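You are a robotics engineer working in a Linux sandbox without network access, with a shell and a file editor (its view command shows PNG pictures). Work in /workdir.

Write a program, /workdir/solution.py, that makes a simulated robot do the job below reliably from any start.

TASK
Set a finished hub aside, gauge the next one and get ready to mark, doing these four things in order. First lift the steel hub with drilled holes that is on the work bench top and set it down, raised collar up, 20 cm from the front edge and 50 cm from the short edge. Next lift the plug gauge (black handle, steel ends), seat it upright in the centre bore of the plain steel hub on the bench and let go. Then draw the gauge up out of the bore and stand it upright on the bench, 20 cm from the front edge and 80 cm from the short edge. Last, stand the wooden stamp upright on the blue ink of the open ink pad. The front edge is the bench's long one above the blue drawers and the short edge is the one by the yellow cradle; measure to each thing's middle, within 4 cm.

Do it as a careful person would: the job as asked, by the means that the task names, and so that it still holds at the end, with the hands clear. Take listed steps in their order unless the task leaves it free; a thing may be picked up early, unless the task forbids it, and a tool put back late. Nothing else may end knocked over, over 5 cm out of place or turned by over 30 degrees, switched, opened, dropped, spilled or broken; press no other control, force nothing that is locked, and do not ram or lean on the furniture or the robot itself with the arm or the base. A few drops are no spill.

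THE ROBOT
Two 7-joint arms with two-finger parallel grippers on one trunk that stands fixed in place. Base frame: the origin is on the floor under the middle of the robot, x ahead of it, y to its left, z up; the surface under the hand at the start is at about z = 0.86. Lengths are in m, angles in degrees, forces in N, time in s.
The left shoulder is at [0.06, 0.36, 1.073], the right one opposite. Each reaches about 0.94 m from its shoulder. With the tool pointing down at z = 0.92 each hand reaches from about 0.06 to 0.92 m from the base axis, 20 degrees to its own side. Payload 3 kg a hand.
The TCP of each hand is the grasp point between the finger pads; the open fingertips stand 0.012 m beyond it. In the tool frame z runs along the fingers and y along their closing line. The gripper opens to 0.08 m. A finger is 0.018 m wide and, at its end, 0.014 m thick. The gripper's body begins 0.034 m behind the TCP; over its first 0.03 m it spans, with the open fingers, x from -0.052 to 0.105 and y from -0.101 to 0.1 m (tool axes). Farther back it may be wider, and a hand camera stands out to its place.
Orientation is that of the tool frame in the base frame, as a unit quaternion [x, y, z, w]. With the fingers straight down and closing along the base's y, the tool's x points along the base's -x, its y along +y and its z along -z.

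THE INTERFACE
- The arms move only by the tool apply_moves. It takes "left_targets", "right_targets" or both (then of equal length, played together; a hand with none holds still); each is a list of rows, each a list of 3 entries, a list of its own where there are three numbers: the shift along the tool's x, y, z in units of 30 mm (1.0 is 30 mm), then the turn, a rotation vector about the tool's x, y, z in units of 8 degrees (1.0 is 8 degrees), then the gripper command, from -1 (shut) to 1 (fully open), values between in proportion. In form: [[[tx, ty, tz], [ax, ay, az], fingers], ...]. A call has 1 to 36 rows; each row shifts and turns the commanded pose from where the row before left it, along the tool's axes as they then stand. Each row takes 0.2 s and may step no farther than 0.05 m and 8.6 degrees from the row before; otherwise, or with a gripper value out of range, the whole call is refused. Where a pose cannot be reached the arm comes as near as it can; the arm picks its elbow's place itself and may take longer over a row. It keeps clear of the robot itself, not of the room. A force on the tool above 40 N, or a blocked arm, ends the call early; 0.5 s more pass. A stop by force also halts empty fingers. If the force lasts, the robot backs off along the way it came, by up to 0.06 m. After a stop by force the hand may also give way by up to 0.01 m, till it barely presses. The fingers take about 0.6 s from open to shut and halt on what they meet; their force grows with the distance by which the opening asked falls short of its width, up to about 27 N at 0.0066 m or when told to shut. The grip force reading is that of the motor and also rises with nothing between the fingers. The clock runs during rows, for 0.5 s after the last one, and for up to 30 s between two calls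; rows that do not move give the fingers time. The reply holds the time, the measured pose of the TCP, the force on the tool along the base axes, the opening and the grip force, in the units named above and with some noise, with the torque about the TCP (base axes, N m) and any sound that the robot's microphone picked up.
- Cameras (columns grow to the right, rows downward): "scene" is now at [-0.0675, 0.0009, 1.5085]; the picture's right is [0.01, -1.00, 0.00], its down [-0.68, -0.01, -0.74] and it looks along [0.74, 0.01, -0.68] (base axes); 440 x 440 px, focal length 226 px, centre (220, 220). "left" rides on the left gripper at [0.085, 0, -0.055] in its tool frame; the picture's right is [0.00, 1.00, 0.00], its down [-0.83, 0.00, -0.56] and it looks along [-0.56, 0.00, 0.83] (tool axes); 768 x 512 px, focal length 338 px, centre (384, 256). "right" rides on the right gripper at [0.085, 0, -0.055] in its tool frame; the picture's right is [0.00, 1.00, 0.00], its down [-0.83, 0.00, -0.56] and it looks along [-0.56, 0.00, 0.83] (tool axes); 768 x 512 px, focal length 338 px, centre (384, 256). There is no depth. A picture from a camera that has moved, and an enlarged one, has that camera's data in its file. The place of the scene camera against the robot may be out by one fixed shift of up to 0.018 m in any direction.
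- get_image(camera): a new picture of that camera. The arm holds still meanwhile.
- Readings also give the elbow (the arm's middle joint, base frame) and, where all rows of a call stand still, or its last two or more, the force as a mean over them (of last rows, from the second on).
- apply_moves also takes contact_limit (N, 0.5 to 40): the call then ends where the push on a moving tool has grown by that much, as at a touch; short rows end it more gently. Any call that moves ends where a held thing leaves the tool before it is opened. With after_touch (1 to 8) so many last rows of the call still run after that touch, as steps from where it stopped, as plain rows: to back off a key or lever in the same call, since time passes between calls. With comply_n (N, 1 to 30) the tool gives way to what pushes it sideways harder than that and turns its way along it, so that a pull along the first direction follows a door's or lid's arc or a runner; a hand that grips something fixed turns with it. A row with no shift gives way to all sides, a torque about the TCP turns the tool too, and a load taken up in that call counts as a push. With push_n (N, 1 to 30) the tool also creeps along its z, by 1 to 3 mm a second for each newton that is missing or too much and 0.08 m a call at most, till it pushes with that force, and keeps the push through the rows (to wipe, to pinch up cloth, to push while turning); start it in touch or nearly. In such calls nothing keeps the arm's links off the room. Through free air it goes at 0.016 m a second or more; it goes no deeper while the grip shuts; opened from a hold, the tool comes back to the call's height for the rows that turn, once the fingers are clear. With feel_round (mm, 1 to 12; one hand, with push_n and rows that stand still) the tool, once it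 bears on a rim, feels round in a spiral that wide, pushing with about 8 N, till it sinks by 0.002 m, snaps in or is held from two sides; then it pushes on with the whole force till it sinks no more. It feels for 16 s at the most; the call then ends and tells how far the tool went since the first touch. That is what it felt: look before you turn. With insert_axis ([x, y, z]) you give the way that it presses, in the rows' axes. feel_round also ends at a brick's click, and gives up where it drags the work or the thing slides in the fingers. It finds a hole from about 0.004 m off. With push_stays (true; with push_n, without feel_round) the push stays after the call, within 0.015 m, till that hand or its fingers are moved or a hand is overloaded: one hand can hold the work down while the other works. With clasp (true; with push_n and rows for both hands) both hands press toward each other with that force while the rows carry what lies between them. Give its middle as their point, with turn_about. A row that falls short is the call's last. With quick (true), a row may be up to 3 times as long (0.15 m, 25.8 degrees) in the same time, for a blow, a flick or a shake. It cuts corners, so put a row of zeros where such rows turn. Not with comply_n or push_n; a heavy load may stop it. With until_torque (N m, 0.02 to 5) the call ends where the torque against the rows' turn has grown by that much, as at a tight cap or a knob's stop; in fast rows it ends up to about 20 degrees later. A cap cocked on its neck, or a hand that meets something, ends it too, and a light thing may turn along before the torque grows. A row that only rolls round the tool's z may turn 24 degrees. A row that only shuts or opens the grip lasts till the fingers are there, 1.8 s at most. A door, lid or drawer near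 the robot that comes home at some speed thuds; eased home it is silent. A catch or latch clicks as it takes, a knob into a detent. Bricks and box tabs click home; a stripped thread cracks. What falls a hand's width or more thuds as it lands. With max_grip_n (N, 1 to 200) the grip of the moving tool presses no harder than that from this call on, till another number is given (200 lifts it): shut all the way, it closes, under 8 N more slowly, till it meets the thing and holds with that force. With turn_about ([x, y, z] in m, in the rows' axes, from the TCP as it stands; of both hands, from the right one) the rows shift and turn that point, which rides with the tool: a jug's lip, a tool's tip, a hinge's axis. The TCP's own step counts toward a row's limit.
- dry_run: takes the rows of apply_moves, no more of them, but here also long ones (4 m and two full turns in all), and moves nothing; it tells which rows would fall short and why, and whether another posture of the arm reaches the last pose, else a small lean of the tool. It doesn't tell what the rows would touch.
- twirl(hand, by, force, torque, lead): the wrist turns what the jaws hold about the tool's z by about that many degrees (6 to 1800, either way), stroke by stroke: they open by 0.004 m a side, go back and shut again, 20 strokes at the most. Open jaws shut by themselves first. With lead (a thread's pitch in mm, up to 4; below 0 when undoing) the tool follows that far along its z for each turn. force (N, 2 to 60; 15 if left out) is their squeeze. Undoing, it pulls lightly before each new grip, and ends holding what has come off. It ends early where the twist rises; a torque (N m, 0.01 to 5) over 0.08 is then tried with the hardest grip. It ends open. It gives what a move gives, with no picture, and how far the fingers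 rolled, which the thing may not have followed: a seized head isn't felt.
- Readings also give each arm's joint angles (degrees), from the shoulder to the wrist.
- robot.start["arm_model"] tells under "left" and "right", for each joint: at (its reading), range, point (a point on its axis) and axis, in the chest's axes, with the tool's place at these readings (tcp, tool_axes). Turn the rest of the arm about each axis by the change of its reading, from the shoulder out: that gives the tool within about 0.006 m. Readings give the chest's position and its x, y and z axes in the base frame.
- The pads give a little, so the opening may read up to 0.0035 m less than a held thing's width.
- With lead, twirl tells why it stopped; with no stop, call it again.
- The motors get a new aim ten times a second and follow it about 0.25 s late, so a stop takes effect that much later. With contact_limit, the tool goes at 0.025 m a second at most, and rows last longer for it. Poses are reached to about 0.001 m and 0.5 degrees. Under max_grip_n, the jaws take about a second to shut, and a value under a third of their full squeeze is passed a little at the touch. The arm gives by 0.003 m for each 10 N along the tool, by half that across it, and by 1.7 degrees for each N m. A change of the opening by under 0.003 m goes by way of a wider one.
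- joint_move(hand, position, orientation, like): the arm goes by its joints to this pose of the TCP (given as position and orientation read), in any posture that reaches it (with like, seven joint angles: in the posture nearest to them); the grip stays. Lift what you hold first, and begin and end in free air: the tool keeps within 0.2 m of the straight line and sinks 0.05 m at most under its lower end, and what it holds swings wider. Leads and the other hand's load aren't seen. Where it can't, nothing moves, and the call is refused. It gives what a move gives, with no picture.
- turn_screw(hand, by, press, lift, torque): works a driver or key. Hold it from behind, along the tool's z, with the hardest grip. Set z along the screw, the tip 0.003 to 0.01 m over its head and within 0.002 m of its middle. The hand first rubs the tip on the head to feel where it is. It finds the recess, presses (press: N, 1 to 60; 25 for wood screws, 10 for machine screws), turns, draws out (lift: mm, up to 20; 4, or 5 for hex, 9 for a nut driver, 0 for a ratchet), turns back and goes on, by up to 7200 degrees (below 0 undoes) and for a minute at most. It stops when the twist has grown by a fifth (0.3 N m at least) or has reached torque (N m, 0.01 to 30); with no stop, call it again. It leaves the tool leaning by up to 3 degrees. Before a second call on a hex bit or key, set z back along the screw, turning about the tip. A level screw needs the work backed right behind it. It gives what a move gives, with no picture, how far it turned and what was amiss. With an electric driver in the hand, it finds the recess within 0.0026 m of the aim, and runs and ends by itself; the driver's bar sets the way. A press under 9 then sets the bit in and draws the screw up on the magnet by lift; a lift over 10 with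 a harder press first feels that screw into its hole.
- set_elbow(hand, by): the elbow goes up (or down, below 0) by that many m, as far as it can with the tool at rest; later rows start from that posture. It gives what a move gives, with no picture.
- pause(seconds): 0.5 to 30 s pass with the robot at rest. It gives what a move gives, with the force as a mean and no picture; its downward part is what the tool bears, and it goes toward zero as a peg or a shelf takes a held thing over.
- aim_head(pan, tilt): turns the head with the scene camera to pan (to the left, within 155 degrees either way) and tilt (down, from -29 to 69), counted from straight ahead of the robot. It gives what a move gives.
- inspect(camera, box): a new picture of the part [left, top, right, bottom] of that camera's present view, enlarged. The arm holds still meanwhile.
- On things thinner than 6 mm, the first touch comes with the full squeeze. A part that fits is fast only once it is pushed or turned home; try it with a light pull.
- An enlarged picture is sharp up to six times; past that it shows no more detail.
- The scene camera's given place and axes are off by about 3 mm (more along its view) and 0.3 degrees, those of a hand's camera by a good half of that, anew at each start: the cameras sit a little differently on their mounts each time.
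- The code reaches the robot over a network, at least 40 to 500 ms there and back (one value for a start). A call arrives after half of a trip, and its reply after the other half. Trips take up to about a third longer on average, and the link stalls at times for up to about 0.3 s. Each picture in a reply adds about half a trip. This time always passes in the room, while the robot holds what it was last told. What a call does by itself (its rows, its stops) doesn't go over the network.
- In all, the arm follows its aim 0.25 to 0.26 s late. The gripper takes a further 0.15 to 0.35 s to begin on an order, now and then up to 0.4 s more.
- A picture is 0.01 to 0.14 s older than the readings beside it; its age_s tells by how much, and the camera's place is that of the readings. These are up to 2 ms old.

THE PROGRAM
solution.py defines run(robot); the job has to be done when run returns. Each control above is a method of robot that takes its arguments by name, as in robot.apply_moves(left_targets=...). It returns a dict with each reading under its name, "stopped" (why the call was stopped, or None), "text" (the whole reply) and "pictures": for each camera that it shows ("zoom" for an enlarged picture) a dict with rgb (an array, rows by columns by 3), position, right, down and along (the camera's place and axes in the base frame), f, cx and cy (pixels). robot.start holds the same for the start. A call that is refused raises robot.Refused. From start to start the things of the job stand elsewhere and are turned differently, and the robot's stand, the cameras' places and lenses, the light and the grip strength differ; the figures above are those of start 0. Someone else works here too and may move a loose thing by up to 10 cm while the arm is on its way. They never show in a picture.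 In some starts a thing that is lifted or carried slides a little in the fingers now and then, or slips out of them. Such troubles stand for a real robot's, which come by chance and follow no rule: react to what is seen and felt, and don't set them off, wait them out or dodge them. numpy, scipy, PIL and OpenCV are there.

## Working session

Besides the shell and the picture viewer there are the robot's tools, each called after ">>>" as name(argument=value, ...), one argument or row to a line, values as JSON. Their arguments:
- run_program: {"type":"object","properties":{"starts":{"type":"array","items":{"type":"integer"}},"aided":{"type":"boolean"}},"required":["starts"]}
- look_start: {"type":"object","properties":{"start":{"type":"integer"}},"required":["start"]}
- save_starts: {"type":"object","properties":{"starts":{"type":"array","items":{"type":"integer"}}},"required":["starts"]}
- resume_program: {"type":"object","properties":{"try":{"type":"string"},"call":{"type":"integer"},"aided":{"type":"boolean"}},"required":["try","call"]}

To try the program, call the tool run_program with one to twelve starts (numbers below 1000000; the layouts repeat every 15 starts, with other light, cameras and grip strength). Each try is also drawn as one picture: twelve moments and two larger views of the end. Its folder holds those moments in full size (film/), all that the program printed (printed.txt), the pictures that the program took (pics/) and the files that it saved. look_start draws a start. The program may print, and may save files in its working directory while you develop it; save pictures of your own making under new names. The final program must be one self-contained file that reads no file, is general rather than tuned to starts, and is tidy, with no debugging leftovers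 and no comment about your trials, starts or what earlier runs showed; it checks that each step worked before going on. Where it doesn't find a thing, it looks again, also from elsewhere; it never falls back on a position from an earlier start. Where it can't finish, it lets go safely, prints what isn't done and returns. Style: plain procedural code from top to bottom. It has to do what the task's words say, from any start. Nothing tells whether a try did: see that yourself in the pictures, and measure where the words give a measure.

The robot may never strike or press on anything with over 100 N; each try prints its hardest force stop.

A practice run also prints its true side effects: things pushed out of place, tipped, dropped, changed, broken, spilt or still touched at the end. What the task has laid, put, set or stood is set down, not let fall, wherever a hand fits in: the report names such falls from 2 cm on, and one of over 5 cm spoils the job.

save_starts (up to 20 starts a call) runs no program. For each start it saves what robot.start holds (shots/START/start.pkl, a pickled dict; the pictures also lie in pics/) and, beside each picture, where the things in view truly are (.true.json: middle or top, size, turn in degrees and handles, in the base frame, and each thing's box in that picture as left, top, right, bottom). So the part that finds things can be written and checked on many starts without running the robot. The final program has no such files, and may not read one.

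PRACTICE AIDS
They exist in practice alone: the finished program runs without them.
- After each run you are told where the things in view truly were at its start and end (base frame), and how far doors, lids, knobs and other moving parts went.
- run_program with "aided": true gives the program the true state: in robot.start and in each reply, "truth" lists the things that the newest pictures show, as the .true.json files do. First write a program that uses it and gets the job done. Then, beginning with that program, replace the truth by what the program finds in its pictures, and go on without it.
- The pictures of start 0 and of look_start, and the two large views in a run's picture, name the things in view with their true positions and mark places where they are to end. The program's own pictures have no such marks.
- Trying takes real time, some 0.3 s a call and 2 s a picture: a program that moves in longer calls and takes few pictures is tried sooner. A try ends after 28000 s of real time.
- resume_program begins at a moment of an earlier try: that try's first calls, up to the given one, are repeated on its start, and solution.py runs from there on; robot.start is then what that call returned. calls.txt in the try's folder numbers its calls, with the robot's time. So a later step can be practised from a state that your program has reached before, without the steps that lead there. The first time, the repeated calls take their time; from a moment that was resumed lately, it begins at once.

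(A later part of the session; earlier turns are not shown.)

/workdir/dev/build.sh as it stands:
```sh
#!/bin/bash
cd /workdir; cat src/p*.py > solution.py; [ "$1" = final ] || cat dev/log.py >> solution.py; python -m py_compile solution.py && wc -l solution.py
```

```bash
cd /workdir && cat src/p1_pictures.py src/p2_find.py
```

```text
# ---------------------------------------------------------------- pictures

def project(view, points):
    offset = points - view["position"]
    scale = view["f"] / np.maximum(offset @ view["along"], 1e-3)
    return np.stack([view["cx"] - 0.5 + scale * (offset @ view["right"]),
                     view["cy"] - 0.5 + scale * (offset @ view["down"])], -1)


def rays(view, pixels):
    """Directions through pixels, scaled to unit depth."""
    return (view["along"] + (pixels[..., :1] + 0.5 - view["cx"]) / view["f"] * view["right"]
            + (pixels[..., 1:] + 0.5 - view["cy"]) / view["f"] * view["down"])


def at_height(view, pixels, height):
    """Where the rays through pixels meet a level plane that high above the bench."""
    ray = rays(view, np.asarray(pixels, float))
    drop = BENCH_Z + height - view["position"][2]
    return view["position"] + ray * drop / np.minimum(ray[..., 2:], -1e-3)


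def sample(view, image, points):
    """Values of an image of this view at 3D points; zero outside the picture."""
    pixels = np.clip(project(view, points), -1e4, 1e4).astype(np.float32)
    values = cv2.remap(image, pixels.reshape(-1, pixels.shape[-2], 2), None, cv2.INTER_LINEAR)
    return values.reshape(pixels.shape[:-1] + image.shape[2:])


def silhouette(view, hulls):
    mask = np.zeros(view["rgb"].shape[:2], np.uint8)
    for points in hulls:
        pixels = np.round(np.clip(project(view, points), -4000, 4000) * 16).astype(np.int32)
        cv2.fillConvexPoly(mask, cv2.convexHull(pixels), 1, shift=4)
    return mask


def finger_hulls(pose, gap):
    hulls = []
    for side in (1, -1):
        pad = box_corners((-0.011, 0.011), (gap / 2 - 0.003, gap / 2 + 0.017), (-0.008, 0.013))
        shank = np.vstack([box_corners((-0.011, 0.011), (gap / 2 + 0.006, gap / 2 + 0.018), (-0.004,)),
                           box_corners((-0.014, 0.014), (gap / 2 + 0.004, gap / 2 + 0.046), (-0.045,))])
        hulls += [pose[0] + (part * (1, side, 1)) @ pose[1].T for part in (pad, shank)]
    return hulls


def camera_axes(picture):
    return Rotation.from_matrix(np.column_stack([picture[k] for k in ("right", "down", "along")])).as_matrix()


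def new_lens(picture, pose):
    """How a hand camera is said to sit on its tool, with no corrections yet."""
    return {"place": pose[1].T @ (picture["position"] - pose[0]), "axes": pose[1].T @ camera_axes(picture),
            "shift": np.zeros(3), "gain": np.ones(3)}


def make_view(picture, gap, lens):
    """A hand camera's picture with its place and colours corrected and the fingers masked."""
    rotation = camera_axes(picture) @ lens["axes"].T
    view = dict(picture, picture=picture, gap=gap, pose=(picture["position"] - rotation @ lens["place"], rotation))
    view["position"] = picture["position"] + rotation @ lens["shift"]
    view["image"] = picture["rgb"].astype(np.float32) * lens["gain"].astype(np.float32)
    view["free"] = 1 - silhouette(view, finger_hulls(view["pose"], gap)).astype(np.float32)
    return view


def level_grid(xs, ys, height):
    return np.stack(np.broadcast_arrays(xs[:, None], ys[None, :], BENCH_Z + height), -1)


def calibrate_lens(views, lens):
    """Colour gains that make the bench mid grey, and the camera's offset from its given place.

    The offset is found from the borders between the black pads and the grey fingers.
    """
    first = views[0]
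    bench = level_grid(np.arange(0.42, 0.85, 0.01), np.arange(-0.5, 0.55, 0.01), 0.0)
    colours = np.vstack([sample(view, view["image"], bench)[sample(view, view["free"], bench) > 0.99]
                         for view in views])
    gain = 128 / np.maximum(np.median(colours, 0), 10)

    grey = cv2.GaussianBlur(np.median([view["image"].mean(2) for view in views], 0), (0, 0), 1.0)
    run = np.linspace(0.12, 0.88, 12)[:, None]
    corner = np.array([0.009, first["gap"] / 2 + 0.0092, -0.005])
    border = np.vstack([corner + run * (0, 0, 0.0155), corner + run * (-0.018, 0, 0)])
    position, rotation = first["pose"]

    def contrast(shifts):
        total = 0
        for side, outward in itertools.product((1, -1), (1, -1)):
            points = (border + (0, outward * 0.0005, 0)) * (1, side, 1) - shifts[:, None]
            total = total + outward * sample(first, grey, position + points @ rotation.T).mean(1)
        return total

    shift, _ = best_on_grid(contrast, np.zeros(3), [0.005] * 3, (17, 7, 7))
    return {"gain": lens["gain"] * gain, "shift": lens["shift"] + shift}


def edge_field(view, blur):
    """Per pixel, the direction of the edge as a doubled angle, weighted by its soft strength."""
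    key = ("edges", blur)
    if key not in view:
        brightness_and_tint = np.array([[1 / 3, 1 / 3, 1 / 3], [2, -4, 2]], np.float32)
        image = cv2.GaussianBlur(view["image"] @ brightness_and_tint.T, (0, 0), blur)
        gx = cv2.Sobel(image, cv2.CV_32F, 1, 0, scale=blur / 8)
        gy = cv2.Sobel(image, cv2.CV_32F, 0, 1, scale=blur / 8)
        xx, yy, xy = (gx * gx).sum(2), (gy * gy).sum(2), (gx * gy).sum(2)
        strength = np.sqrt(xx + yy) + 1e-3
        weight = view["free"] / (strength * (strength + 6))
        view[key] = np.dstack([(xx - yy) * weight, 2 * xy * weight])
    return view[key]


def edge_support(view, blur, points, tangents):
    """How well the picture shows an edge at each 3D point that runs along its tangent."""
    run = unit(project(view, points + 0.001 * tangents) - project(view, points))
    field = sample(view, edge_field(view, blur), points)
    return -(field[..., 0] * (run[..., 0] ** 2 - run[..., 1] ** 2)
             + field[..., 1] * 2 * run[..., 0] * run[..., 1])


def hidden_by(cylinder, points, eye):
    radius, bottom, top = cylinder
    ray = eye - points
    a = np.maximum((ray[..., :2] ** 2).sum(-1), 1e-12)
    b = (ray[..., :2] * points[..., :2]).sum(-1)
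    c = (points[..., :2] ** 2).sum(-1) - (radius - 0.0005) ** 2
    root = np.sqrt(np.maximum(b * b - a * c, 0))
    rise = np.where(np.abs(ray[..., 2]) < 1e-9, 1e-9, ray[..., 2])
    ends = np.sort([(bottom + 0.0005 - points[..., 2]) / rise, (top - 0.0005 - points[..., 2]) / rise], 0)
    enter = np.maximum(np.maximum((-b - root) / a, ends[0]), 0)
    return np.minimum(np.minimum((-b + root) / a, ends[1]), 1) > enter + 1e-6


def outline(cylinders, eye, rings=()):
    """Visible edge points and their tangents of a stack of cylinders, in its own frame."""
    points, tangents = [], []
    for radius, height in [(c[0], z) for c in cylinders for z in c[1:]] + list(rings):
        ring = circle(radius, height, int(np.clip(radius * 1800, 16, 72)))
        points.append(ring)
        tangents.append(unit(np.cross(UP, ring)))
    for radius, bottom, top in cylinders:
        distance = np.hypot(*eye[:2])
        if distance > radius * 1.5:
            for side in (1, -1):
                flank = radius * heading(bearing(eye) + side * np.degrees(np.arccos(radius / distance)))
                heights = np.arange(bottom + 0.002, top, 0.004)
                points.append(flank + heights[:, None] * UP)
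                tangents.append(np.tile(UP, (len(heights), 1)))
    points, tangents = np.vstack(points), np.vstack(tangents)
    seen = ~np.any([hidden_by(cylinder, points, eye) for cylinder in cylinders], 0)
    return points[seen], tangents[seen]


def colour_masks(view):
    """Soft masks of the colours by which the things are known."""
    if "masks" not in view:
        image = cv2.GaussianBlur(view["image"], (0, 0), 0.7)
        hue, saturation, value = cv2.split(cv2.cvtColor(image / 255, cv2.COLOR_RGB2HSV))
        chroma = saturation * value
        masks = {
            "green": (hue > 95) & (hue < 165) & (saturation > 0.3) & (chroma > 0.08),
            "red": ((hue > 335) | (hue < 14)) & (saturation > 0.4) & (chroma > 0.08),
            "blue": (hue > 205) & (hue < 245) & (saturation > 0.33) & (chroma > 0.15),
            "wood": (hue > 14) & (hue < 42) & (saturation > 0.22) & (saturation < 0.8) & (chroma > 0.09),
            "black": (value < 0.28) & (chroma < 0.1),
            "steel": (saturation < 0.3) & ((image @ (0.5, -1, 0.5) > 4.5 * value) | (view["rgb"].max(2) > 250)),
        }
        for colour in ("green", "red"):
            masks["near " + colour] = ndimage.maximum_filter(masks[colour], 3)
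        view["masks"] = {name: mask * view["free"] for name, mask in masks.items()}
    return view["masks"]


def blobs(mask, least):
    """Middles and pixel lists of the connected patches of a mask."""
    count, labels, stats, middles = cv2.connectedComponentsWithStats((mask > 0.5).astype(np.uint8))
    return [(middles[i], np.argwhere(labels == i)[:, ::-1].astype(float))
            for i in range(1, count) if stats[i, cv2.CC_STAT_AREA] >= least]


# ---------------------------------------------------------------- finding things

def top_down(view, xs, ys, height):
    """The view redrawn as if from straight above; rows run along x and columns along y."""
    grid = level_grid(xs, ys, height)
    ahead = (grid - view["position"]) @ view["along"] > 0.02
    free = cv2.erode((sample(view, view["free"], grid) > 0.99) * ahead.astype(np.float32), np.ones((7, 7)))
    return {"image": sample(view, view["image"], grid), "free": free}


def edge_strength(views, starts, run, lengths, outward):
    """Median change of colour across each of some parallel lines on the bench top."""
    points = starts[:, None] + lengths[None, :, None] * run
    changes = []
    for view in views:
        inner, outer = (sample(view, view["image"], points + side * 0.003 * outward) for side in (-1, 1))
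        seen = np.all([sample(view, view["free"], points + side * 0.003 * outward) > 0.99 for side in (-1, 1)], 0)
        changes.append(np.where(seen, np.abs(inner - outer).max(-1), np.nan))
    changes = np.hstack(changes)
    return np.array([np.nanmedian(row) if np.isfinite(row).sum() > 20 else 0.0 for row in changes])


def first_edge(strength):
    """Index of the first strong peak, or None."""
    strong = np.flatnonzero(strength > max(12.0, 0.4 * strength.max()))
    return None if len(strong) == 0 else strong[0] + int(np.argmax(strength[strong[0]:strong[0] + 6]))


def find_bench(views):
    """The corner between the front and the short edge, with the directions into the bench."""
    best = None
    steps = np.arange(0.0, 0.5, 0.002)
    for skew in np.arange(-12, 12.1, 0.75):
        inward, leftward = heading(skew), heading(skew + 90)
        starts = on_bench((0.6, 0.0)) - steps[:, None] * inward
        strength = edge_strength(views, starts, leftward, np.arange(-0.5, 0.65, 0.01), inward)
        index = first_edge(strength)
        if index is not None and (best is None or strength[index] > best[0]):
            best = (strength[index], starts[index], inward, leftward)
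    if best is None:
        return None
    _, front, inward, leftward = best
    starts = front + np.arange(0.45, 1.15, 0.002)[:, None] * leftward
    index = first_edge(edge_strength(views, starts, inward, np.arange(0.01, 0.25, 0.004), leftward))
    return None if index is None else {"corner": starts[index], "inward": inward, "rightward": -leftward}


def bench_point(bench, from_front, from_short):
    return bench["corner"] + from_front * bench["inward"] + from_short * bench["rightward"]


def over_bench(bench, points, margin=0.0):
    offset = points - bench["corner"]
    deep, along = offset @ bench["inward"], offset @ bench["rightward"]
    return (deep > margin) & (deep < 0.85 - margin) & (along > margin) & (along < 1.6 - margin)


def fit_outline(views, cylinders, origin, span, rotation=np.eye(3), rings=()):
    """Slide a round thing level until its outline lies on the pictures' edges."""
    distance = min(np.linalg.norm(view["position"] - origin) / view["f"] for view in views)
    for reach, counts in ((span, (13,)), (span / 4, (7, 7))):
        blur = float(np.clip(np.round(reach / 8 / distance), 1, 4))
        models = [outline(cylinders, rotation.T @ (view["position"] - origin), rings) for view in views]

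        def score(places):
            places = np.column_stack([places, np.full(len(places), origin[2])])[:, None]
            return sum(edge_support(view, blur, places + points @ rotation.T, tangents @ rotation.T).mean(1)
                       for view, (points, tangents) in zip(views, models))

        place, total = best_on_grid(score, origin[:2], [reach] * 2, counts)
        origin = np.array([*place, origin[2]])
    return origin, total / len(views)


def showing(views, points, share=0.5):
    """The views in which at least that share of the points is in sight."""
    return [view for view in views if sample(view, view["free"], points[None]).mean() >= share]


def ring_response(plan, radius, cell):
    reach = int(radius / cell) + 3
    rows, columns = np.mgrid[-reach:reach + 1, -reach:reach + 1]
    weight = np.exp(-0.5 * (np.hypot(rows, columns) - radius / cell) ** 2)
    doubled = 2 * np.arctan2(rows, columns)
    field = edge_field(plan, 1.0)
    return sum(cv2.filter2D(field[..., i], -1, (weight * wave(doubled) / weight.sum()).astype(np.float32),
                            borderType=cv2.BORDER_CONSTANT) for i, wave in enumerate((np.cos, np.sin)))


def fit_holes(views, centre):
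    """Fit the drilled hub's pattern of holes near a centre; gives the centre and how clear it is."""
    rims = [(circle(radius, 0.0, int(radius * 900)), distance * heading(angle + quarter))
            for radius, distance, angle in HUB_HOLES for quarter in range(0, 360, 90)]
    points = np.vstack([rim + place for rim, place in rims])
    tangents = unit(np.cross(UP, np.vstack([rim for rim, _ in rims])))
    scale = min(np.linalg.norm(view["position"] - centre) / view["f"] for view in views)
    blur = float(np.clip(np.round(0.001 / scale), 1, 2))

    def score(grid):
        turns = Rotation.from_euler("z", grid[:, 2:], degrees=True).as_matrix().transpose(0, 2, 1)
        places = np.column_stack([grid[:, :2], np.full(len(grid), BENCH_Z + 0.014)])[:, None]
        return np.mean([edge_support(view, blur, places + points @ turns, tangents @ turns).mean(1)
                        for view in views], 0)

    grid = box_corners(*(np.arange(-0.008, 0.009, 0.004) + c for c in centre[:2]), np.arange(0, 90, 3))
    best, value = best_on_grid(score, grid[np.argmax(score(grid))], (0.004, 0.004, 3), (5, 5, 5, 5))
    return on_bench(best), value


def find_hubs(views, middle, reach):
    """Hubs that lie collar up within reach of a point, the clearest first."""
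    cell = 0.003
    xs, ys = (np.arange(m - reach - 0.11, m + reach + 0.11, cell) for m in middle[:2])
    responses = []
    for view in views:
        flange, collar = top_down(view, xs, ys, HUB[0][2]), top_down(view, xs, ys, HUB[1][2])
        responses.append(ring_response(flange, HUB[0][0], cell) * 0.5
                         + ring_response(collar, HUB[1][0], cell) * 0.25
                         + ring_response(collar, BORE_RADIUS + 0.001, cell) * 0.25)
    response = np.sort(responses, 0)[-3:].mean(0)
< truncated lines 304-315 >
...if score > 0.18 and steel > 0.3:
                nearest = sorted(usable, key=lambda view: np.linalg.norm(view["position"] - centre))[:3]
                by_holes, holes = fit_holes(nearest, centre)
                hubs.append({"origin": by_holes if holes > 0.2 else centre, "score": score, "holes": holes})
    return sorted(hubs, key=lambda hub: -hub["score"])


def fit_bore(view, origin):
    """A hub's exact place in a close view; of each chamfer, whichever edge shows is used."""
    ring = circle(1.0, 0.0, 72)

    def score(places):
        return sum(np.max([edge_support(view, 0.8, places[:, None] + radius * ring + height * UP, np.cross(UP, ring))
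                           for radius, height in chamfer], 0).mean(1) for chamfer in HUB_CHAMFERS)

    return on_bench(best_on_grid(score, origin, [0.003] * 3, (11, 7, 5))[0])


def gauge_colours(views, origins, axes):
    """How well gauges in these poses explain the black handle and the two coloured rings."""
    facing = np.array([heading(side) for side in (-35, 0, 35)])
    total, count = np.zeros(len(axes)), np.zeros(len(axes))
    for view in views:
        offsets = view["position"] - origins
        sideways = unit(np.cross(axes, offsets))
        frames = np.stack([np.cross(sideways, axes), sideways, axes], 1)
        eyes = offsets[:, None] @ frames.transpose(0, 2, 1)
        shares, shown = [], []
        for colour, heights in (("black", np.arange(0.048, 0.108, 0.006)), ("green", [0.0385]), ("red", [0.1157])):
            points = np.vstack([0.0105 * facing + height * UP for height in heights])
            seen = ~(hidden_by(GAUGE[0], points, eyes) | hidden_by(GAUGE[2], points, eyes))
            points = origins[:, None] + points @ frames
            free = (sample(view, view["free"], points) * seen).sum(1)
            mask = colour_masks(view)[colour if colour == "black" else "near " + colour]
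            shown.append(free > 0.4 * seen.sum(1))
            shares.append(shown[-1] * (sample(view, mask, points) * seen).sum(1) / np.maximum(free, 1e-6))
        telling = np.sum(shown, 0) >= 2
        total += telling * np.sum(shares, 0) / np.maximum(np.sum(shown, 0), 1)
        count += telling
    return total / np.maximum(count, min(len(views), 2))


def gauge_rests(floors):
    """Rows of the two floors, the green ring's height and the axis, for each way of resting."""
    rests = [(foot, top, foot + 0.0385, *UP) for foot, top in floors if foot == top]
    for (foot, top), way in itertools.product(floors, range(0, 360, 4)):
        axis = unit(0.11 * heading(way) + (top - foot) * UP)
        rests.append((foot, top, foot + GAUGE[0][0] + 0.02 * axis[2], *axis))
    return np.array(rests)


def find_gauge(views, middle, reach, floors):
    """The gauge, standing or lying, within reach of a point; it is traced from its green ring."""
    rests = gauge_rests(floors)
    axes, guesses = rests[:, 3:], []
    favour = 0.05 * (rests[:, :2].sum(1) == 0) + 0.05 * (axes[:, 2] == 1)
    for view in views:
        for pixel, patch in blobs(colour_masks(view)["green"], 3):
            toward_eye = unit(np.cross(np.cross(axes, -rays(view, pixel)), axes))
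            rings = at_height(view, pixel, rests[:, 2:3] + 0.007 * toward_eye[:, 2:]) - 0.007 * toward_eye
            width = np.ptp(patch, axis=0).max() * np.linalg.norm(rings[0] - view["position"]) / view["f"]
            if flat_distance(rings[0], middle) > reach + 0.04 or width > 0.05:
                continue
            origins = rings - 0.0385 * axes
            likely = np.flatnonzero(gauge_colours([view], origins, axes) > 0.5)
            if len(likely):
                fits = gauge_colours(views, origins[likely], axes[likely]) + favour[likely]
                guesses += [(fits[i], origins[likely[i]], likely[i]) for i in np.argsort(-fits)[:4]]
    best, tried = None, []
    for _, origin, rest in sorted(guesses, key=lambda guess: -guess[0]):
        if len(tried) == 10 or any(flat_distance(origin, place) < 0.01 and rest == other for place, other in tried):
            continue
        tried.append((origin, rest))
        rotation = turn_onto(UP, axes[rest])
        usable = showing(views, origin + np.outer(np.arange(0, 0.14, 0.01), axes[rest]), 0.6)
        if usable:
            origin, edges = fit_outline(usable, GAUGE, origin, 0.012, rotation, GAUGE_BANDS)
            colours = gauge_colours(views, origin[None], axes[rest, None])[0]
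            score = (edges + colours + favour[rest] / 2) * min(len(usable), 2) / min(len(views), 2)
            if colours > 0.5 and edges > 0.15 and (best is None or score > best["score"]):
                best = {"origin": origin, "rotation": rotation, "floors": [tuple(rests[rest, :2])], "score": score}
    return best


def stamp_hulls(origin, rotation):
    x, y, z = STAMP_BASE
    rings = [circle(radius, height, 14) for radius, height in STAMP_KNOB]
    parts = [box_corners((-x, x), (-y, y), (0.005, z)), np.vstack(rings[:2]), np.vstack(rings[1:3]),
             np.vstack(rings[2:])]
    return [origin + part @ rotation.T for part in parts]


def window(view, point, size):
    """The wood mask of a view cut down to a square round a point."""
    half = int(size * view["f"] / max((point - view["position"]) @ view["along"], 0.05))
    height, width = view["free"].shape
    left, top = np.clip(project(view, point).astype(int) - half, 0, (width - 2, height - 2))
    part = np.s_[top:top + 2 * half, left:left + 2 * half]
    return dict(view, rgb=view["rgb"][part], free=view["free"][part], wood=colour_masks(view)["wood"][part],
                cx=view["cx"] - left, cy=view["cy"] - top)


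def stamp_overlap(windows, origin, rotation):
    hulls = stamp_hulls(origin, rotation)
    shares = []
    for part in windows:
        drawn = silhouette(part, hulls) * part["free"]
        shares.append((drawn * part["wood"]).sum() / (np.maximum(drawn, part["wood"]).sum() + 1))
    return float(np.mean(shares))


def climb(score, start, steps, rounds=5):
    """Maximise a score by trying one step at a time, with ever shorter steps."""
    best, steps = np.array(start, float), np.array(steps, float)
    value = score(best)
    while rounds:
        trials = [best + side * step for step in np.diag(steps) for side in (1, -1)]
        values = [score(trial) for trial in trials]
        if max(values) > value:
            best, value = trials[int(np.argmax(values))], max(values)
        else:
            steps, rounds = steps / 2, rounds - 1
    return best, value


def stamp_pose(rest, floor, middle, yaw):
    """Pose of the stamp from the way it rests, its middle on the bench and its turn."""
    foot, top = floor
    slope = np.degrees((top - foot) / 0.05)
    lean, height = {"upright": (np.eye(3), 0.0), "on side": (turn((1, 0, 0), 88 - slope), STAMP_BASE[1]),
                    "on end": (turn((0, 1, 0), 107 - slope), 0.034)}[rest]
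    rotation = turn(UP, yaw) @ lean
    return on_bench(np.asarray(middle[:2]) - 0.035 * rotation[:2, 2], height + foot), rotation


def find_stamp(views, middle, reach, floors):
    """The stamp, standing or lying, within reach of a point; its outline is fitted to wood colour."""
    rests = [("upright", floor, 180, 0.05 - 2 * floor[0]) for floor in floors if floor[0] == floor[1]]
    rests += [(rest, floor, 360, -sum(floor)) for rest in ("on side", "on end") for floor in floors]
    best, tried = None, []
    for view in views:
        wood = cv2.morphologyEx(colour_masks(view)["wood"], cv2.MORPH_CLOSE, np.ones((5, 5)))
        for pixel, patch in blobs(wood, 60):
            spot = at_height(view, pixel, floors[0][0] + 0.028)
            scale = (spot - view["position"]) @ view["along"] / view["f"]
            if (flat_distance(spot, middle) > reach + 0.02 or not 0.0006 < len(patch) * scale ** 2 < 0.007
                    or np.ptp(patch, axis=0).max() * scale > 0.15
                    or any(flat_distance(spot, other) < 0.02 for other in tried)):
                continue
            tried.append(spot)
            usable = showing(views, spot + circle(0.025, 0.0, 8), 0.7) or [view]
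            usable = sorted(usable, key=lambda v: np.linalg.norm(v["position"] - spot))[:6]
            windows = [window(other, spot, 0.085) for other in usable]
            for rest, floor, yaws, favour in rests:
                def score(x):
                    return stamp_overlap(windows, *stamp_pose(rest, floor, x[:2], x[2])) + favour

                starts = sorted(([*spot[:2], yaw] for yaw in range(0, yaws, 30)), key=score)[-2:]
                if score(starts[1]) < 0.3:
                    continue
                x, value = max((climb(score, x, (0.008, 0.008, 16)) for x in starts), key=lambda fit: fit[1])
                if value > 0.55 and (best is None or value > best["score"]):
                    origin, rotation = stamp_pose(rest, floor, x[:2], x[2])
                    best = {"origin": origin, "rotation": rotation, "floors": [floor], "score": value}
    return best


def find_ink(views, middle, reach):
    """The blue ink within reach of a point; the x axis of its rotation is its long side."""
    half = np.array(INK_SIZE) / 2
    run = np.linspace(-0.9, 0.9, 12)
    border = np.vstack([np.column_stack(pair) for side in (np.ones(12), -np.ones(12))
                        for pair in ((run, side), (side, run))])
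    across = np.where(np.abs(border) == 1, border, 0)
    probes = [np.column_stack([border * half + depth * across, np.zeros(len(border))])
              for depth in (-0.006, -0.002, 0.002, 0.006)]
    best, tried = None, []
    for view in views:
        for _, patch in blobs(colour_masks(view)["blue"], 150):
            centre, size, _ = cv2.minAreaRect(at_height(view, patch, INK_HEIGHT)[:, :2].astype(np.float32))
            if (flat_distance(centre, middle) > reach + 0.03 or not 0.035 < max(size) < 0.125
                    or any(flat_distance(centre, other) < 0.015 for other in tried)):
                continue
            tried.append(centre)
            usable = showing(views, on_bench(centre, INK_HEIGHT) + circle(0.04, 0.0, 12), 0.7) or [view]
            fields = [(2 * colour_masks(other)["blue"] - 1) * other["free"] for other in usable]

            def score(grid):
                turns = Rotation.from_euler("z", grid[:, 2:], degrees=True).as_matrix().transpose(0, 2, 1)
                places = np.column_stack([grid[:, :2], np.full(len(grid), BENCH_Z + INK_HEIGHT)])[:, None]
                return np.mean([side * sample(other, field, places + probe @ turns).mean(1)
                                for other, field in zip(usable, fields)
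                                for side, probe in zip((1, 1, -1, -1), probes)], 0)

            grid = box_corners(*(np.arange(-0.036, 0.037, 0.006) + c for c in centre), np.arange(0, 180, 10))
            x, value = best_on_grid(score, grid[np.argmax(score(grid))], (0.006, 0.006, 8), (5, 5, 5, 5))
            if value > 0.35 and (best is None or value > best["score"]):
                best = {"origin": on_bench(x, INK_HEIGHT), "rotation": turn(UP, x[2]), "score": value}
    return best


def gauge_hulls(origin, rotation, grow=0.0):
    return [origin + np.vstack([circle(radius + grow, height, 16) for height in (bottom - grow, top + grow)])
            @ rotation.T for radius, bottom, top in GAUGE]


def fit_held_gauge(view, origin, rotation):
    """The pose of the gauge between the fingers, where it may have slid down or swung.

    One view tells a slight swing poorly, so the known axis is kept unless it is clearly wrong.
    """
    axis, closing = rotation[:, 2], view["pose"][1][:, 1]
    ahead, length = unit(np.cross(closing, axis)), 0.13
    top = origin + length * axis

    def poses(grid):
        """Each row holds the shifts ahead, along the axis and aside, and the plug's swing ahead."""
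        turns = Rotation.from_rotvec(np.outer(grid[:, 3], np.cross(ahead, axis)) / length)
        return (top + grid[:, :3] @ np.array([ahead, axis, closing]) + turns.apply(origin - top),
                turns.as_matrix() @ rotation)

    def scorer(near, blur):
        eye = near[1].T @ (view["position"] - near[0])
        points, tangents = outline(GAUGE, eye, GAUGE_BANDS)
        round_parts = (np.abs(tangents[:, 2]) < 0.5) | (np.hypot(*points[:, :2].T) > 0.02) | (blur > 2)
        points, tangents = points[round_parts], tangents[round_parts]
        facing = np.array([0.011 * heading(bearing(eye) + side) for side in (-50, -25, 0, 25, 50)])
        rings = [(cv2.GaussianBlur(colour_masks(view)[colour], (0, 0), blur), facing + height * UP)
                 for colour, height in (("green", 0.0385), ("red", 0.1157))]

        def score(grid):
            origins, rotations = poses(grid)
            origins, rotations = origins[:, None], rotations.transpose(0, 2, 1)
            colours = sum(sample(view, mask, origins + ring @ rotations).mean(1) for mask, ring in rings)
            edges = edge_support(view, blur, origins + points @ rotations, tangents @ rotations).mean(1)
            return edges + 0.06 * blur * colours
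        return score

    fits = []
    for swing_span in (0.0, 0.039):
        grid = box_corners(np.arange(-0.009, 0.01, 0.003), np.arange(-0.022, 0.007, 0.002), (0.0,),
                           np.arange(-swing_span, swing_span + 0.001, 0.003))
        best = grid[np.argmax(scorer((origin, rotation), 3.0)(grid))]
        for blur, span in ((2.0, 0.003), (1.0, 0.002), (1.0, 0.001)):
            near = [part[0] for part in poses(best[None])]
            best, value = best_on_grid(scorer(near, blur), best, (span, span, span / 2, min(span, swing_span)), (7, 5))
        fits.append((best, value))
    best, value = fits[1] if fits[1][1] > 1.05 * fits[0][1] else fits[0]
    return tuple(part[0] for part in poses(best[None])), value


def fit_held_stamp(view, origin, rotation):
    """The pose of the stamp between the fingers, where it may have slid down or turned.

    The sides of its base bear a label, so they count neither for nor against a pose.
    """
    tcp, axes = view["pose"]
    part = window(view, origin + 0.035 * rotation[:, 2], 0.08)
    x, y, z = STAMP_BASE
    top = box_corners((0.001 - x, x - 0.001), (0.003 - y, y - 0.003), (z,))

    def pose(x):
        swung = turn(axes[:, 1], x[0]) @ turn(rotation[:, 2], x[1])
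        return tcp + swung @ (origin - tcp + 0.001 * x[2] * rotation[:, 2]), swung @ rotation

    def score(x):
        place, turned = pose(x)
        hulls = stamp_hulls(place, turned)
        core = silhouette(part, [place + top @ turned.T] + hulls[1:]) * part["free"]
        stray = part["wood"] * (1 - silhouette(part, hulls))
        return (core * part["wood"]).sum() / (core.sum() + stray.sum() + 1) - 0.002 * np.abs(x).sum()

    start = max(box_corners(range(-40, 41, 8), (0,), (0, -5, -10)), key=score)
    best, value = climb(score, start, (4, 6, 2), 4)
    return pose(best if value > score(np.zeros(3)) + 0.05 else np.zeros(3)), value
```

```bash
cd /workdir && dev/build.sh
```

```text
1714 solution.py
```

>>> run_program(
  starts=[19],
  aided=true,
)

```text
start 19: the program ran to its end; ended at 253 s after 93 calls; force stops 0; side effects: none; picture: runs/033_start19/film.png
truly, at the start (base frame, m): drilled steel hub middle [0.715, 0.107, 0.877], turned -144.0 degrees; work bench top [0.69, -0.3, 0.86], turned -90.0 degrees; bore plug gauge middle [0.529, 0.099, 0.93], turned 7.0 degrees; hub bore top [0.7, -0.247, 0.86], turned -126.0 degrees; rubber stamp middle [0.421, -0.172, 0.899], turned 111.0 degrees; ink pad top [0.599, -0.42, 0.874], turned 156.0 degrees; plain steel hub middle [0.7, -0.247, 0.877], turned -86.0 degrees; ink pad middle [0.584, -0.453, 0.868], turned 156.0 degrees; small spray bottle trigger middle [0.911, -0.03, 1.04], turned to -0.0 degrees (shut 0.0, open 20.0); wire brush middle [0.94, 0.22, 0.88], turned -87.0 degrees; left bench drawer middle [0.441, 0.2, 0.731], slid to 0.0 (shut 0.0, open 0.34); small spray bottle middle [0.94, -0.04, 0.972], turned -20.0 degrees
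truly, at the end (base frame, m): drilled steel hub middle [0.474, 0.267, 0.877], turned -143.0 degrees; work bench top [0.69, -0.3, 0.86], turned -90.0 degrees; bore plug gauge middle [0.472, -0.03, 0.93], turned 7.0 degrees; hub bore top [0.7, -0.247, 0.86], turned -126.0 degrees; rubber stamp middle [0.596, -0.421, 0.913], turned -24.0 degrees; ink pad top [0.599, -0.42, 0.874], turned 156.0 degrees
truly, parts that move: small spray bottle trigger turns from 0 (shut) to 20 (open) degrees: -0 at the start, -0 to -0 on the way, -0 at the end; left bench drawer slides from 0 (shut) to 340 (open) mm: 0 at the start, 0 to 0 on the way, 0 at the end; right bench drawer slides from 0 (shut) to 340 (open) mm: 0 at the start, 0 to 0 on the way, 0 at the end; feeder index button slides from 0 (shut) to 4 (open) mm: -0 at the start, -0 to -0 on the way, -0 at the end; mark button slides from 0 (shut) to 4 (open) mm: -0 at the start, -0 to -0 on the way, -0 at the end
All four steps are done.
```

```bash
cd /workdir && cut -c1-190 runs/033_start19/log.txt
```

```text
SURVEY {'drilled hub': ([0.717, 0.105], 1.0, 0.45), 'plain hub': ([0.7, -0.249], 1.0, 0.57), 'gauge': ([0.53, 0.098], 1.0, np.float64(1.4)), 'stamp': ([0.421, -0.173], 1.0, 1.01), 'ink': ([0
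   #13 t=47.6 r n=16  [ 379.5 -560.6 1249.3] F[ 0.1  0.5 -0.6] gap 79.9 N0  
PLAN drilled hub left cost 0.6 lean 0 cam 159 q[ 11  40  12  89 -10  53   6]
   #15 t=53.4 l n=24  [716.6 105.2 970.6] F[ 0.4  1.  -0.2] gap 79.9 N0  
  SEE v09 drilled hub [0.7152 0.106  0.86  ] moved 2.5 score 0.57 err [ 0.2 -1. ]
   #17 t=55.8 l n=4  [714.8 106.7 923.8] F[0.5 0.2 0.1] gap 79.9 N0  
  SEE v10 drilled hub [0.7153 0.1068 0.86  ] moved 0.8 score 0.42 err [ 0.3 -0.2]
   #19 t=58.4 l n=1  [714.7 106.6 924. ] F[0.2 0.1 0. ] gap 0.0 N29  
   #20 t=60.9 l n=7 8 [716.7 105.6 892.1] F[-0.2  0.1 -0.7] gap 0.0 N28  
   #21 t=66.7 l n=1  [716.7 106.2 892.1] F[-0.6  2.4  0.2] gap 14.2 N0  
   #22 t=72.1 l n=12  [716.3 106.4 933.5] F[  1.1   0.1 -29.1] gap 13.9 N0  
   #23 t=73.3 l n=0  [716.1 106.3 933.2] F[ -0.1   0.  -29.5] gap 13.9 N0  
   #25 t=80.8 l n=24  [473.1 266.  938.3] F[  0.   -0.5 -29.1] gap 14.1 N0  
   #26 t=82.7 l n=2  [473.8 266.5 938. ] F[  0.5  -0.3 -29.2] gap 14.2 N0  
   #27 t=87.2 l n=24 12 [474.9 267.1 892.6] F[-5.5  0.3 -5.1] gap 14.7 N0 TOUCH19 
   #28 t=88.7 l n=1  [474.1 267.  892.4] F[-1.   0.2 -0.1] gap 0.1 N32  
   #29 t=89.9 l n=2  [474.  267.1 892.2] F[-0.1  0.2  0.2] gap 0.1 N31  
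   #30 t=92.8 l n=11  [474.8 266.2 986.6] F[-0.1 -0.2  0. ] gap 0.1 N32  
   #31 t=94.3 l n=1  [474.9 266.2 986.5] F[-0.3 -0.2 -0.3] gap 79.9 N0  
      TRUTH drilled steel hub ([0.715, 0.107, 0.877], -144.0, 0) -> ([0.474, 0.267, 0.877], -143.0, 0)
  SEE v11 drilled hub [0.474  0.2668 0.86  ] moved 2.3 score 0.59 err [ 0.  -0.2]
   #33 t=110.0 l n=19  [ 377.6  559.5 1249.5] F[ 0.2  0.4 -0.3] gap 79.9 N0  
PLAN gauge right cost 0.0 lean 20 cam -136 q[ 25  17  20 117 -11  28   7]
PLAN gauge right cost 0.0 lean 20 cam -136 q[ 25  17  20 117 -11  28   7]
   #36 t=126.8 r n=29  [ 501.7   72.5 1090.9] F[-0.6  0.2  1. ] gap 79.9 N0  
  SEE v12 gauge [0.5291 0.0997 0.86  ] moved 2.0 score 1.47 err [0.1 0.7]
   #38 t=129.1 r n=5  [ 517.4   87.1 1038.5] F[0.2 0.1 0. ] gap 79.9 N0  
  SEE v13 gauge [0.5293 0.0995 0.86  ] moved 0.3 score 1.27 err [0.3 0.5]
   #40 t=133.1 r n=10 8 [529.1 100.5 990. ] F[ 0.4  1.  -0.4] gap 79.9 N0  
   #41 t=134.9 r n=1  [529.5 100.2 989.9] F[ 0.3 -0.4 -0.2] gap 45.7 N40  
   #42 t=137.0 r n=7  [ 528.8  100.9 1035.3] F[ 0.9  0.2 -7.7] gap 45.7 N40  
   #44 t=141.7 r n=16  [ 662.3 -173.9 1038. ] F[-0.1  0.  -8. ] gap 45.7 N40  
   #45 t=143.6 r n=6  [ 632.2 -220.5 1035.9] F[-0.5 -0.2 -7.1] gap 45.7 N40  
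      TRUTH bore plug gauge ([0.529, 0.099, 0.93], 7.0, 0) -> ([0.631, -0.221, 0.976], 7.0, 0)
  HELD v14 gauge shift [ 0.4 -0.3  0.1] tilt 0.2 err [0.6 0.1 0.1] ([0.631, -0.221, 0.976], 7.0, 0)
  SEE v14 plain hub [ 0.6986 -0.2477  0.86  ] moved 2.3 score 0.29 err [-1.4 -0.7]
  BORE [ 699.9 -246.8  860. ] err [-0.1  0.2]
   #47 t=147.0 r n=2  [ 632.2 -220.4 1036.1] F[-0.8  0.  -7.5] gap 45.7 N40  
   #48 t=150.9 r n=8 4 [ 702.1 -247.4 1032.2] F[-0.5 -0.6 -7.9] gap 45.7 N40  
   #49 t=152.1 r n=2 4 [ 700.3 -246.1 1028.1] F[-0.8  0.1 -8.7] gap 45.7 N40  
   #50 t=155.7 r n=16 8 C [ 700.8 -246.2  990. ] F[-0.5 -0.4 -5.4] gap 45.7 N39 TOUCH15 
   #51 t=157.0 r n=1  [ 700.8 -246.2  990.1] F[-0.3 -0.3 -0.9] gap 80.2 N0  
   #52 t=158.1 r n=2  [ 700.8 -246.2  989.9] F[0.2 0.1 0. ] gap 80.2 N0  
   #53 t=161.7 r n=14  [ 674.4 -272.7 1107.4] F[-0.1 -0.1  0.3] gap 80.2 N0  
      TRUTH bore plug gauge ([0.631, -0.221, 0.976], 7.0, 0) -> ([0.7, -0.247, 0.93], 7.0, 0)
  SEE v15 gauge [ 0.6994 -0.2474  0.86  ] moved 0.7 score 1.45 err [-0.6 -0.4]
PLAN gauge right cost 0.0 lean 20 cam -170 q[ -1  15  11 119  -6  27   4]
   #56 t=169.9 r n=16  [ 664.3 -254.4 1093.9] F[0.6 0.2 0.3] gap 80.2 N0  
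  SEE v16 gauge [ 0.6997 -0.2468  0.86  ] moved 0.7 score 1.59 err [-0.3  0.2]
   #58 t=172.5 r n=6  [ 683.6 -249.7 1035.1] F[-1.2  0.3 -0.6] gap 80.2 N0  
  SEE v17 gauge [ 0.7006 -0.2469  0.86  ] moved 0.9 score 1.33 err [0.6 0.1]
   #60 t=176.3 r n=9 8 [ 699.2 -246.5  991.7] F[ 0.3 -0.3  0.1] gap 80.2 N0  
   #61 t=178.3 r n=1  [ 699.2 -247.   992. ] F[ 0.1 -0.5  0. ] gap 46.0 N40  
   #62 t=180.3 r n=6  P7.0 C [ 699.6 -247.   993.2] F[-0.1  0.  -6.8] gap 46.0 N40  
   #63 t=182.2 r n=6  P15.0 C [ 699.3 -247.  1002.5] F[-0.6  0.1 -9.1] gap 46.0 N40  
   #64 t=184.2 r n=6  P15.0 C [ 700.  -247.  1014.1] F[-0.1 -0.1 -8. ] gap 46.0 N40  
   #65 t=186.1 r n=6  P15.0 C [ 699.2 -247.2 1026.2] F[ 0.   0.3 -7.7] gap 46.0 N40  
   #66 t=187.4 r n=3  [ 699.  -247.3 1039.1] F[ 0.   0.9 -7.6] gap 46.0 N40  
   #68 t=192.9 r n=21  [ 469.9  -31.  1019.7] F[ 0.5  0.5 -8. ] gap 46.0 N40  
      TRUTH bore plug gauge ([0.7, -0.247, 0.93], 7.0, 0) -> ([0.47, -0.03, 0.958], 7.0, 0)
  HELD v18 gauge shift [ 0.2  0.2 -0.2] tilt 0.3 err [ 1.  -0.1 -0.5] ([0.47, -0.03, 0.958], 7.0, 0)
   #70 t=195.8 r n=2  [ 470.4  -32.  1019.4] F[ 0.3 -0.4 -8.3] gap 46.0 N40  
   #71 t=198.7 r n=15 5 [471.6 -31.  992.1] F[-0.4 -0.3 -5.9] gap 46.0 N40 TOUCH11 
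   #72 t=200.2 r n=1  [471.6 -31.  992.1] F[-0.1  0.1 -1.4] gap 79.9 N0  
   #73 t=201.4 r n=2  [471.6 -31.  992.1] F[-0.  -0.2  0.1] gap 79.9 N0  
   #74 t=204.9 r n=14  [ 433.4  -37.8 1110.1] F[-0.5 -0.2  1. ] gap 79.9 N0  
      TRUTH bore plug gauge ([0.47, -0.03, 0.958], 7.0, 0) -> ([0.472, -0.03, 0.93], 7.0, 0)
  SEE v19 gauge [ 0.4718 -0.0301  0.86  ] moved 1.9 score 1.62 err [-0.2 -0.1]
PLAN stamp right cost 3.2 lean 15 cam -63 q[  45   -8  -22  153   20   37 -110]
   #77 t=218.5 r n=36  [ 432.4 -198.  1019.3] F[-0.2  0.3  0.7] gap 79.9 N0  
  SEE v20 stamp [ 0.4198 -0.1726  0.86  ] moved 1.4 score 1.00 err [-1.2 -0.6]
   #79 t=221.1 r n=5  [ 423.7 -180.8  960.5] F[-0.3  0.9  0.3] gap 79.9 N0  
  SEE v21 stamp [ 0.4198 -0.1727  0.86  ] moved 0.1 score 1.01 err [-1.2 -0.7]
   #81 t=225.2 r n=9 8 [ 420.3 -174.   919.9] F[-0.7 -0.3 -0.1] gap 79.9 N0  
   #82 t=227.0 r n=1  [ 420.4 -174.   920.1] F[0.  0.  0.1] gap 30.0 N40  
   #84 t=235.4 r n=36  [ 590.6 -405.1  951.9] F[0.3 0.1 0.1] gap 30.0 N39  
   #85 t=237.6 r n=7  [ 601.2 -420.   952.7] F[0.3 0.2 0. ] gap 30.0 N40  
      TRUTH rubber stamp ([0.421, -0.172, 0.899], 111.0, 0) -> ([0.602, -0.421, 0.932], -24.0, 1)
  HELD v22 stamp shift [-0.  0.  0.] tilt 0.6 err [ 0.4  0.6 -0.4] ([0.602, -0.421, 0.932], -24.0, 1)
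  SEE v22 ink [ 0.5962 -0.4191  0.874 ] moved 5.1 score 0.66 err [-2.8  0.9]
   #87 t=239.4 r n=2  [ 596.1 -420.1  952.3] F[-0.5  0.9 -0.3] gap 30.0 N40  
   #88 t=241.7 r n=12 3 [ 595.1 -419.7  933.9] F[ 0.3 -0.3  1.2] gap 30.0 N40 TOUCH8 
   #89 t=243.5 r n=1  [ 594.9 -419.7  933.9] F[ 0.2 -0.   0.1] gap 80.0 N0  
   #90 t=244.6 r n=2  [ 594.9 -419.7  933.9] F[ 0.1 -0.3  0.1] gap 80.0 N0  
   #91 t=247.9 r n=13  [ 570.2 -410.  1046.4] F[-0.3  0.4  0.4] gap 80.0 N0  
      TRUTH rubber stamp ([0.602, -0.421, 0.932], -24.0, 1) -> ([0.596, -0.421, 0.913], -24.0, 0)
  SEE v23 stamp [ 0.5987 -0.4224  0.874 ] moved 4.1 score 0.99 err [ 2.7 -1.4]
  SEE v23 ink [ 0.5968 -0.4168  0.874 ] moved 2.4 score 0.67 err [-2.2  3.2]
   #93 t=253.0 r n=15  [ 378.9 -557.7 1249.6] F[-0.4  0.   0.8] gap 80.0 N0  
SAY All four steps are done.
CPU 93
END t 253.0 calls 93 pics 23
```

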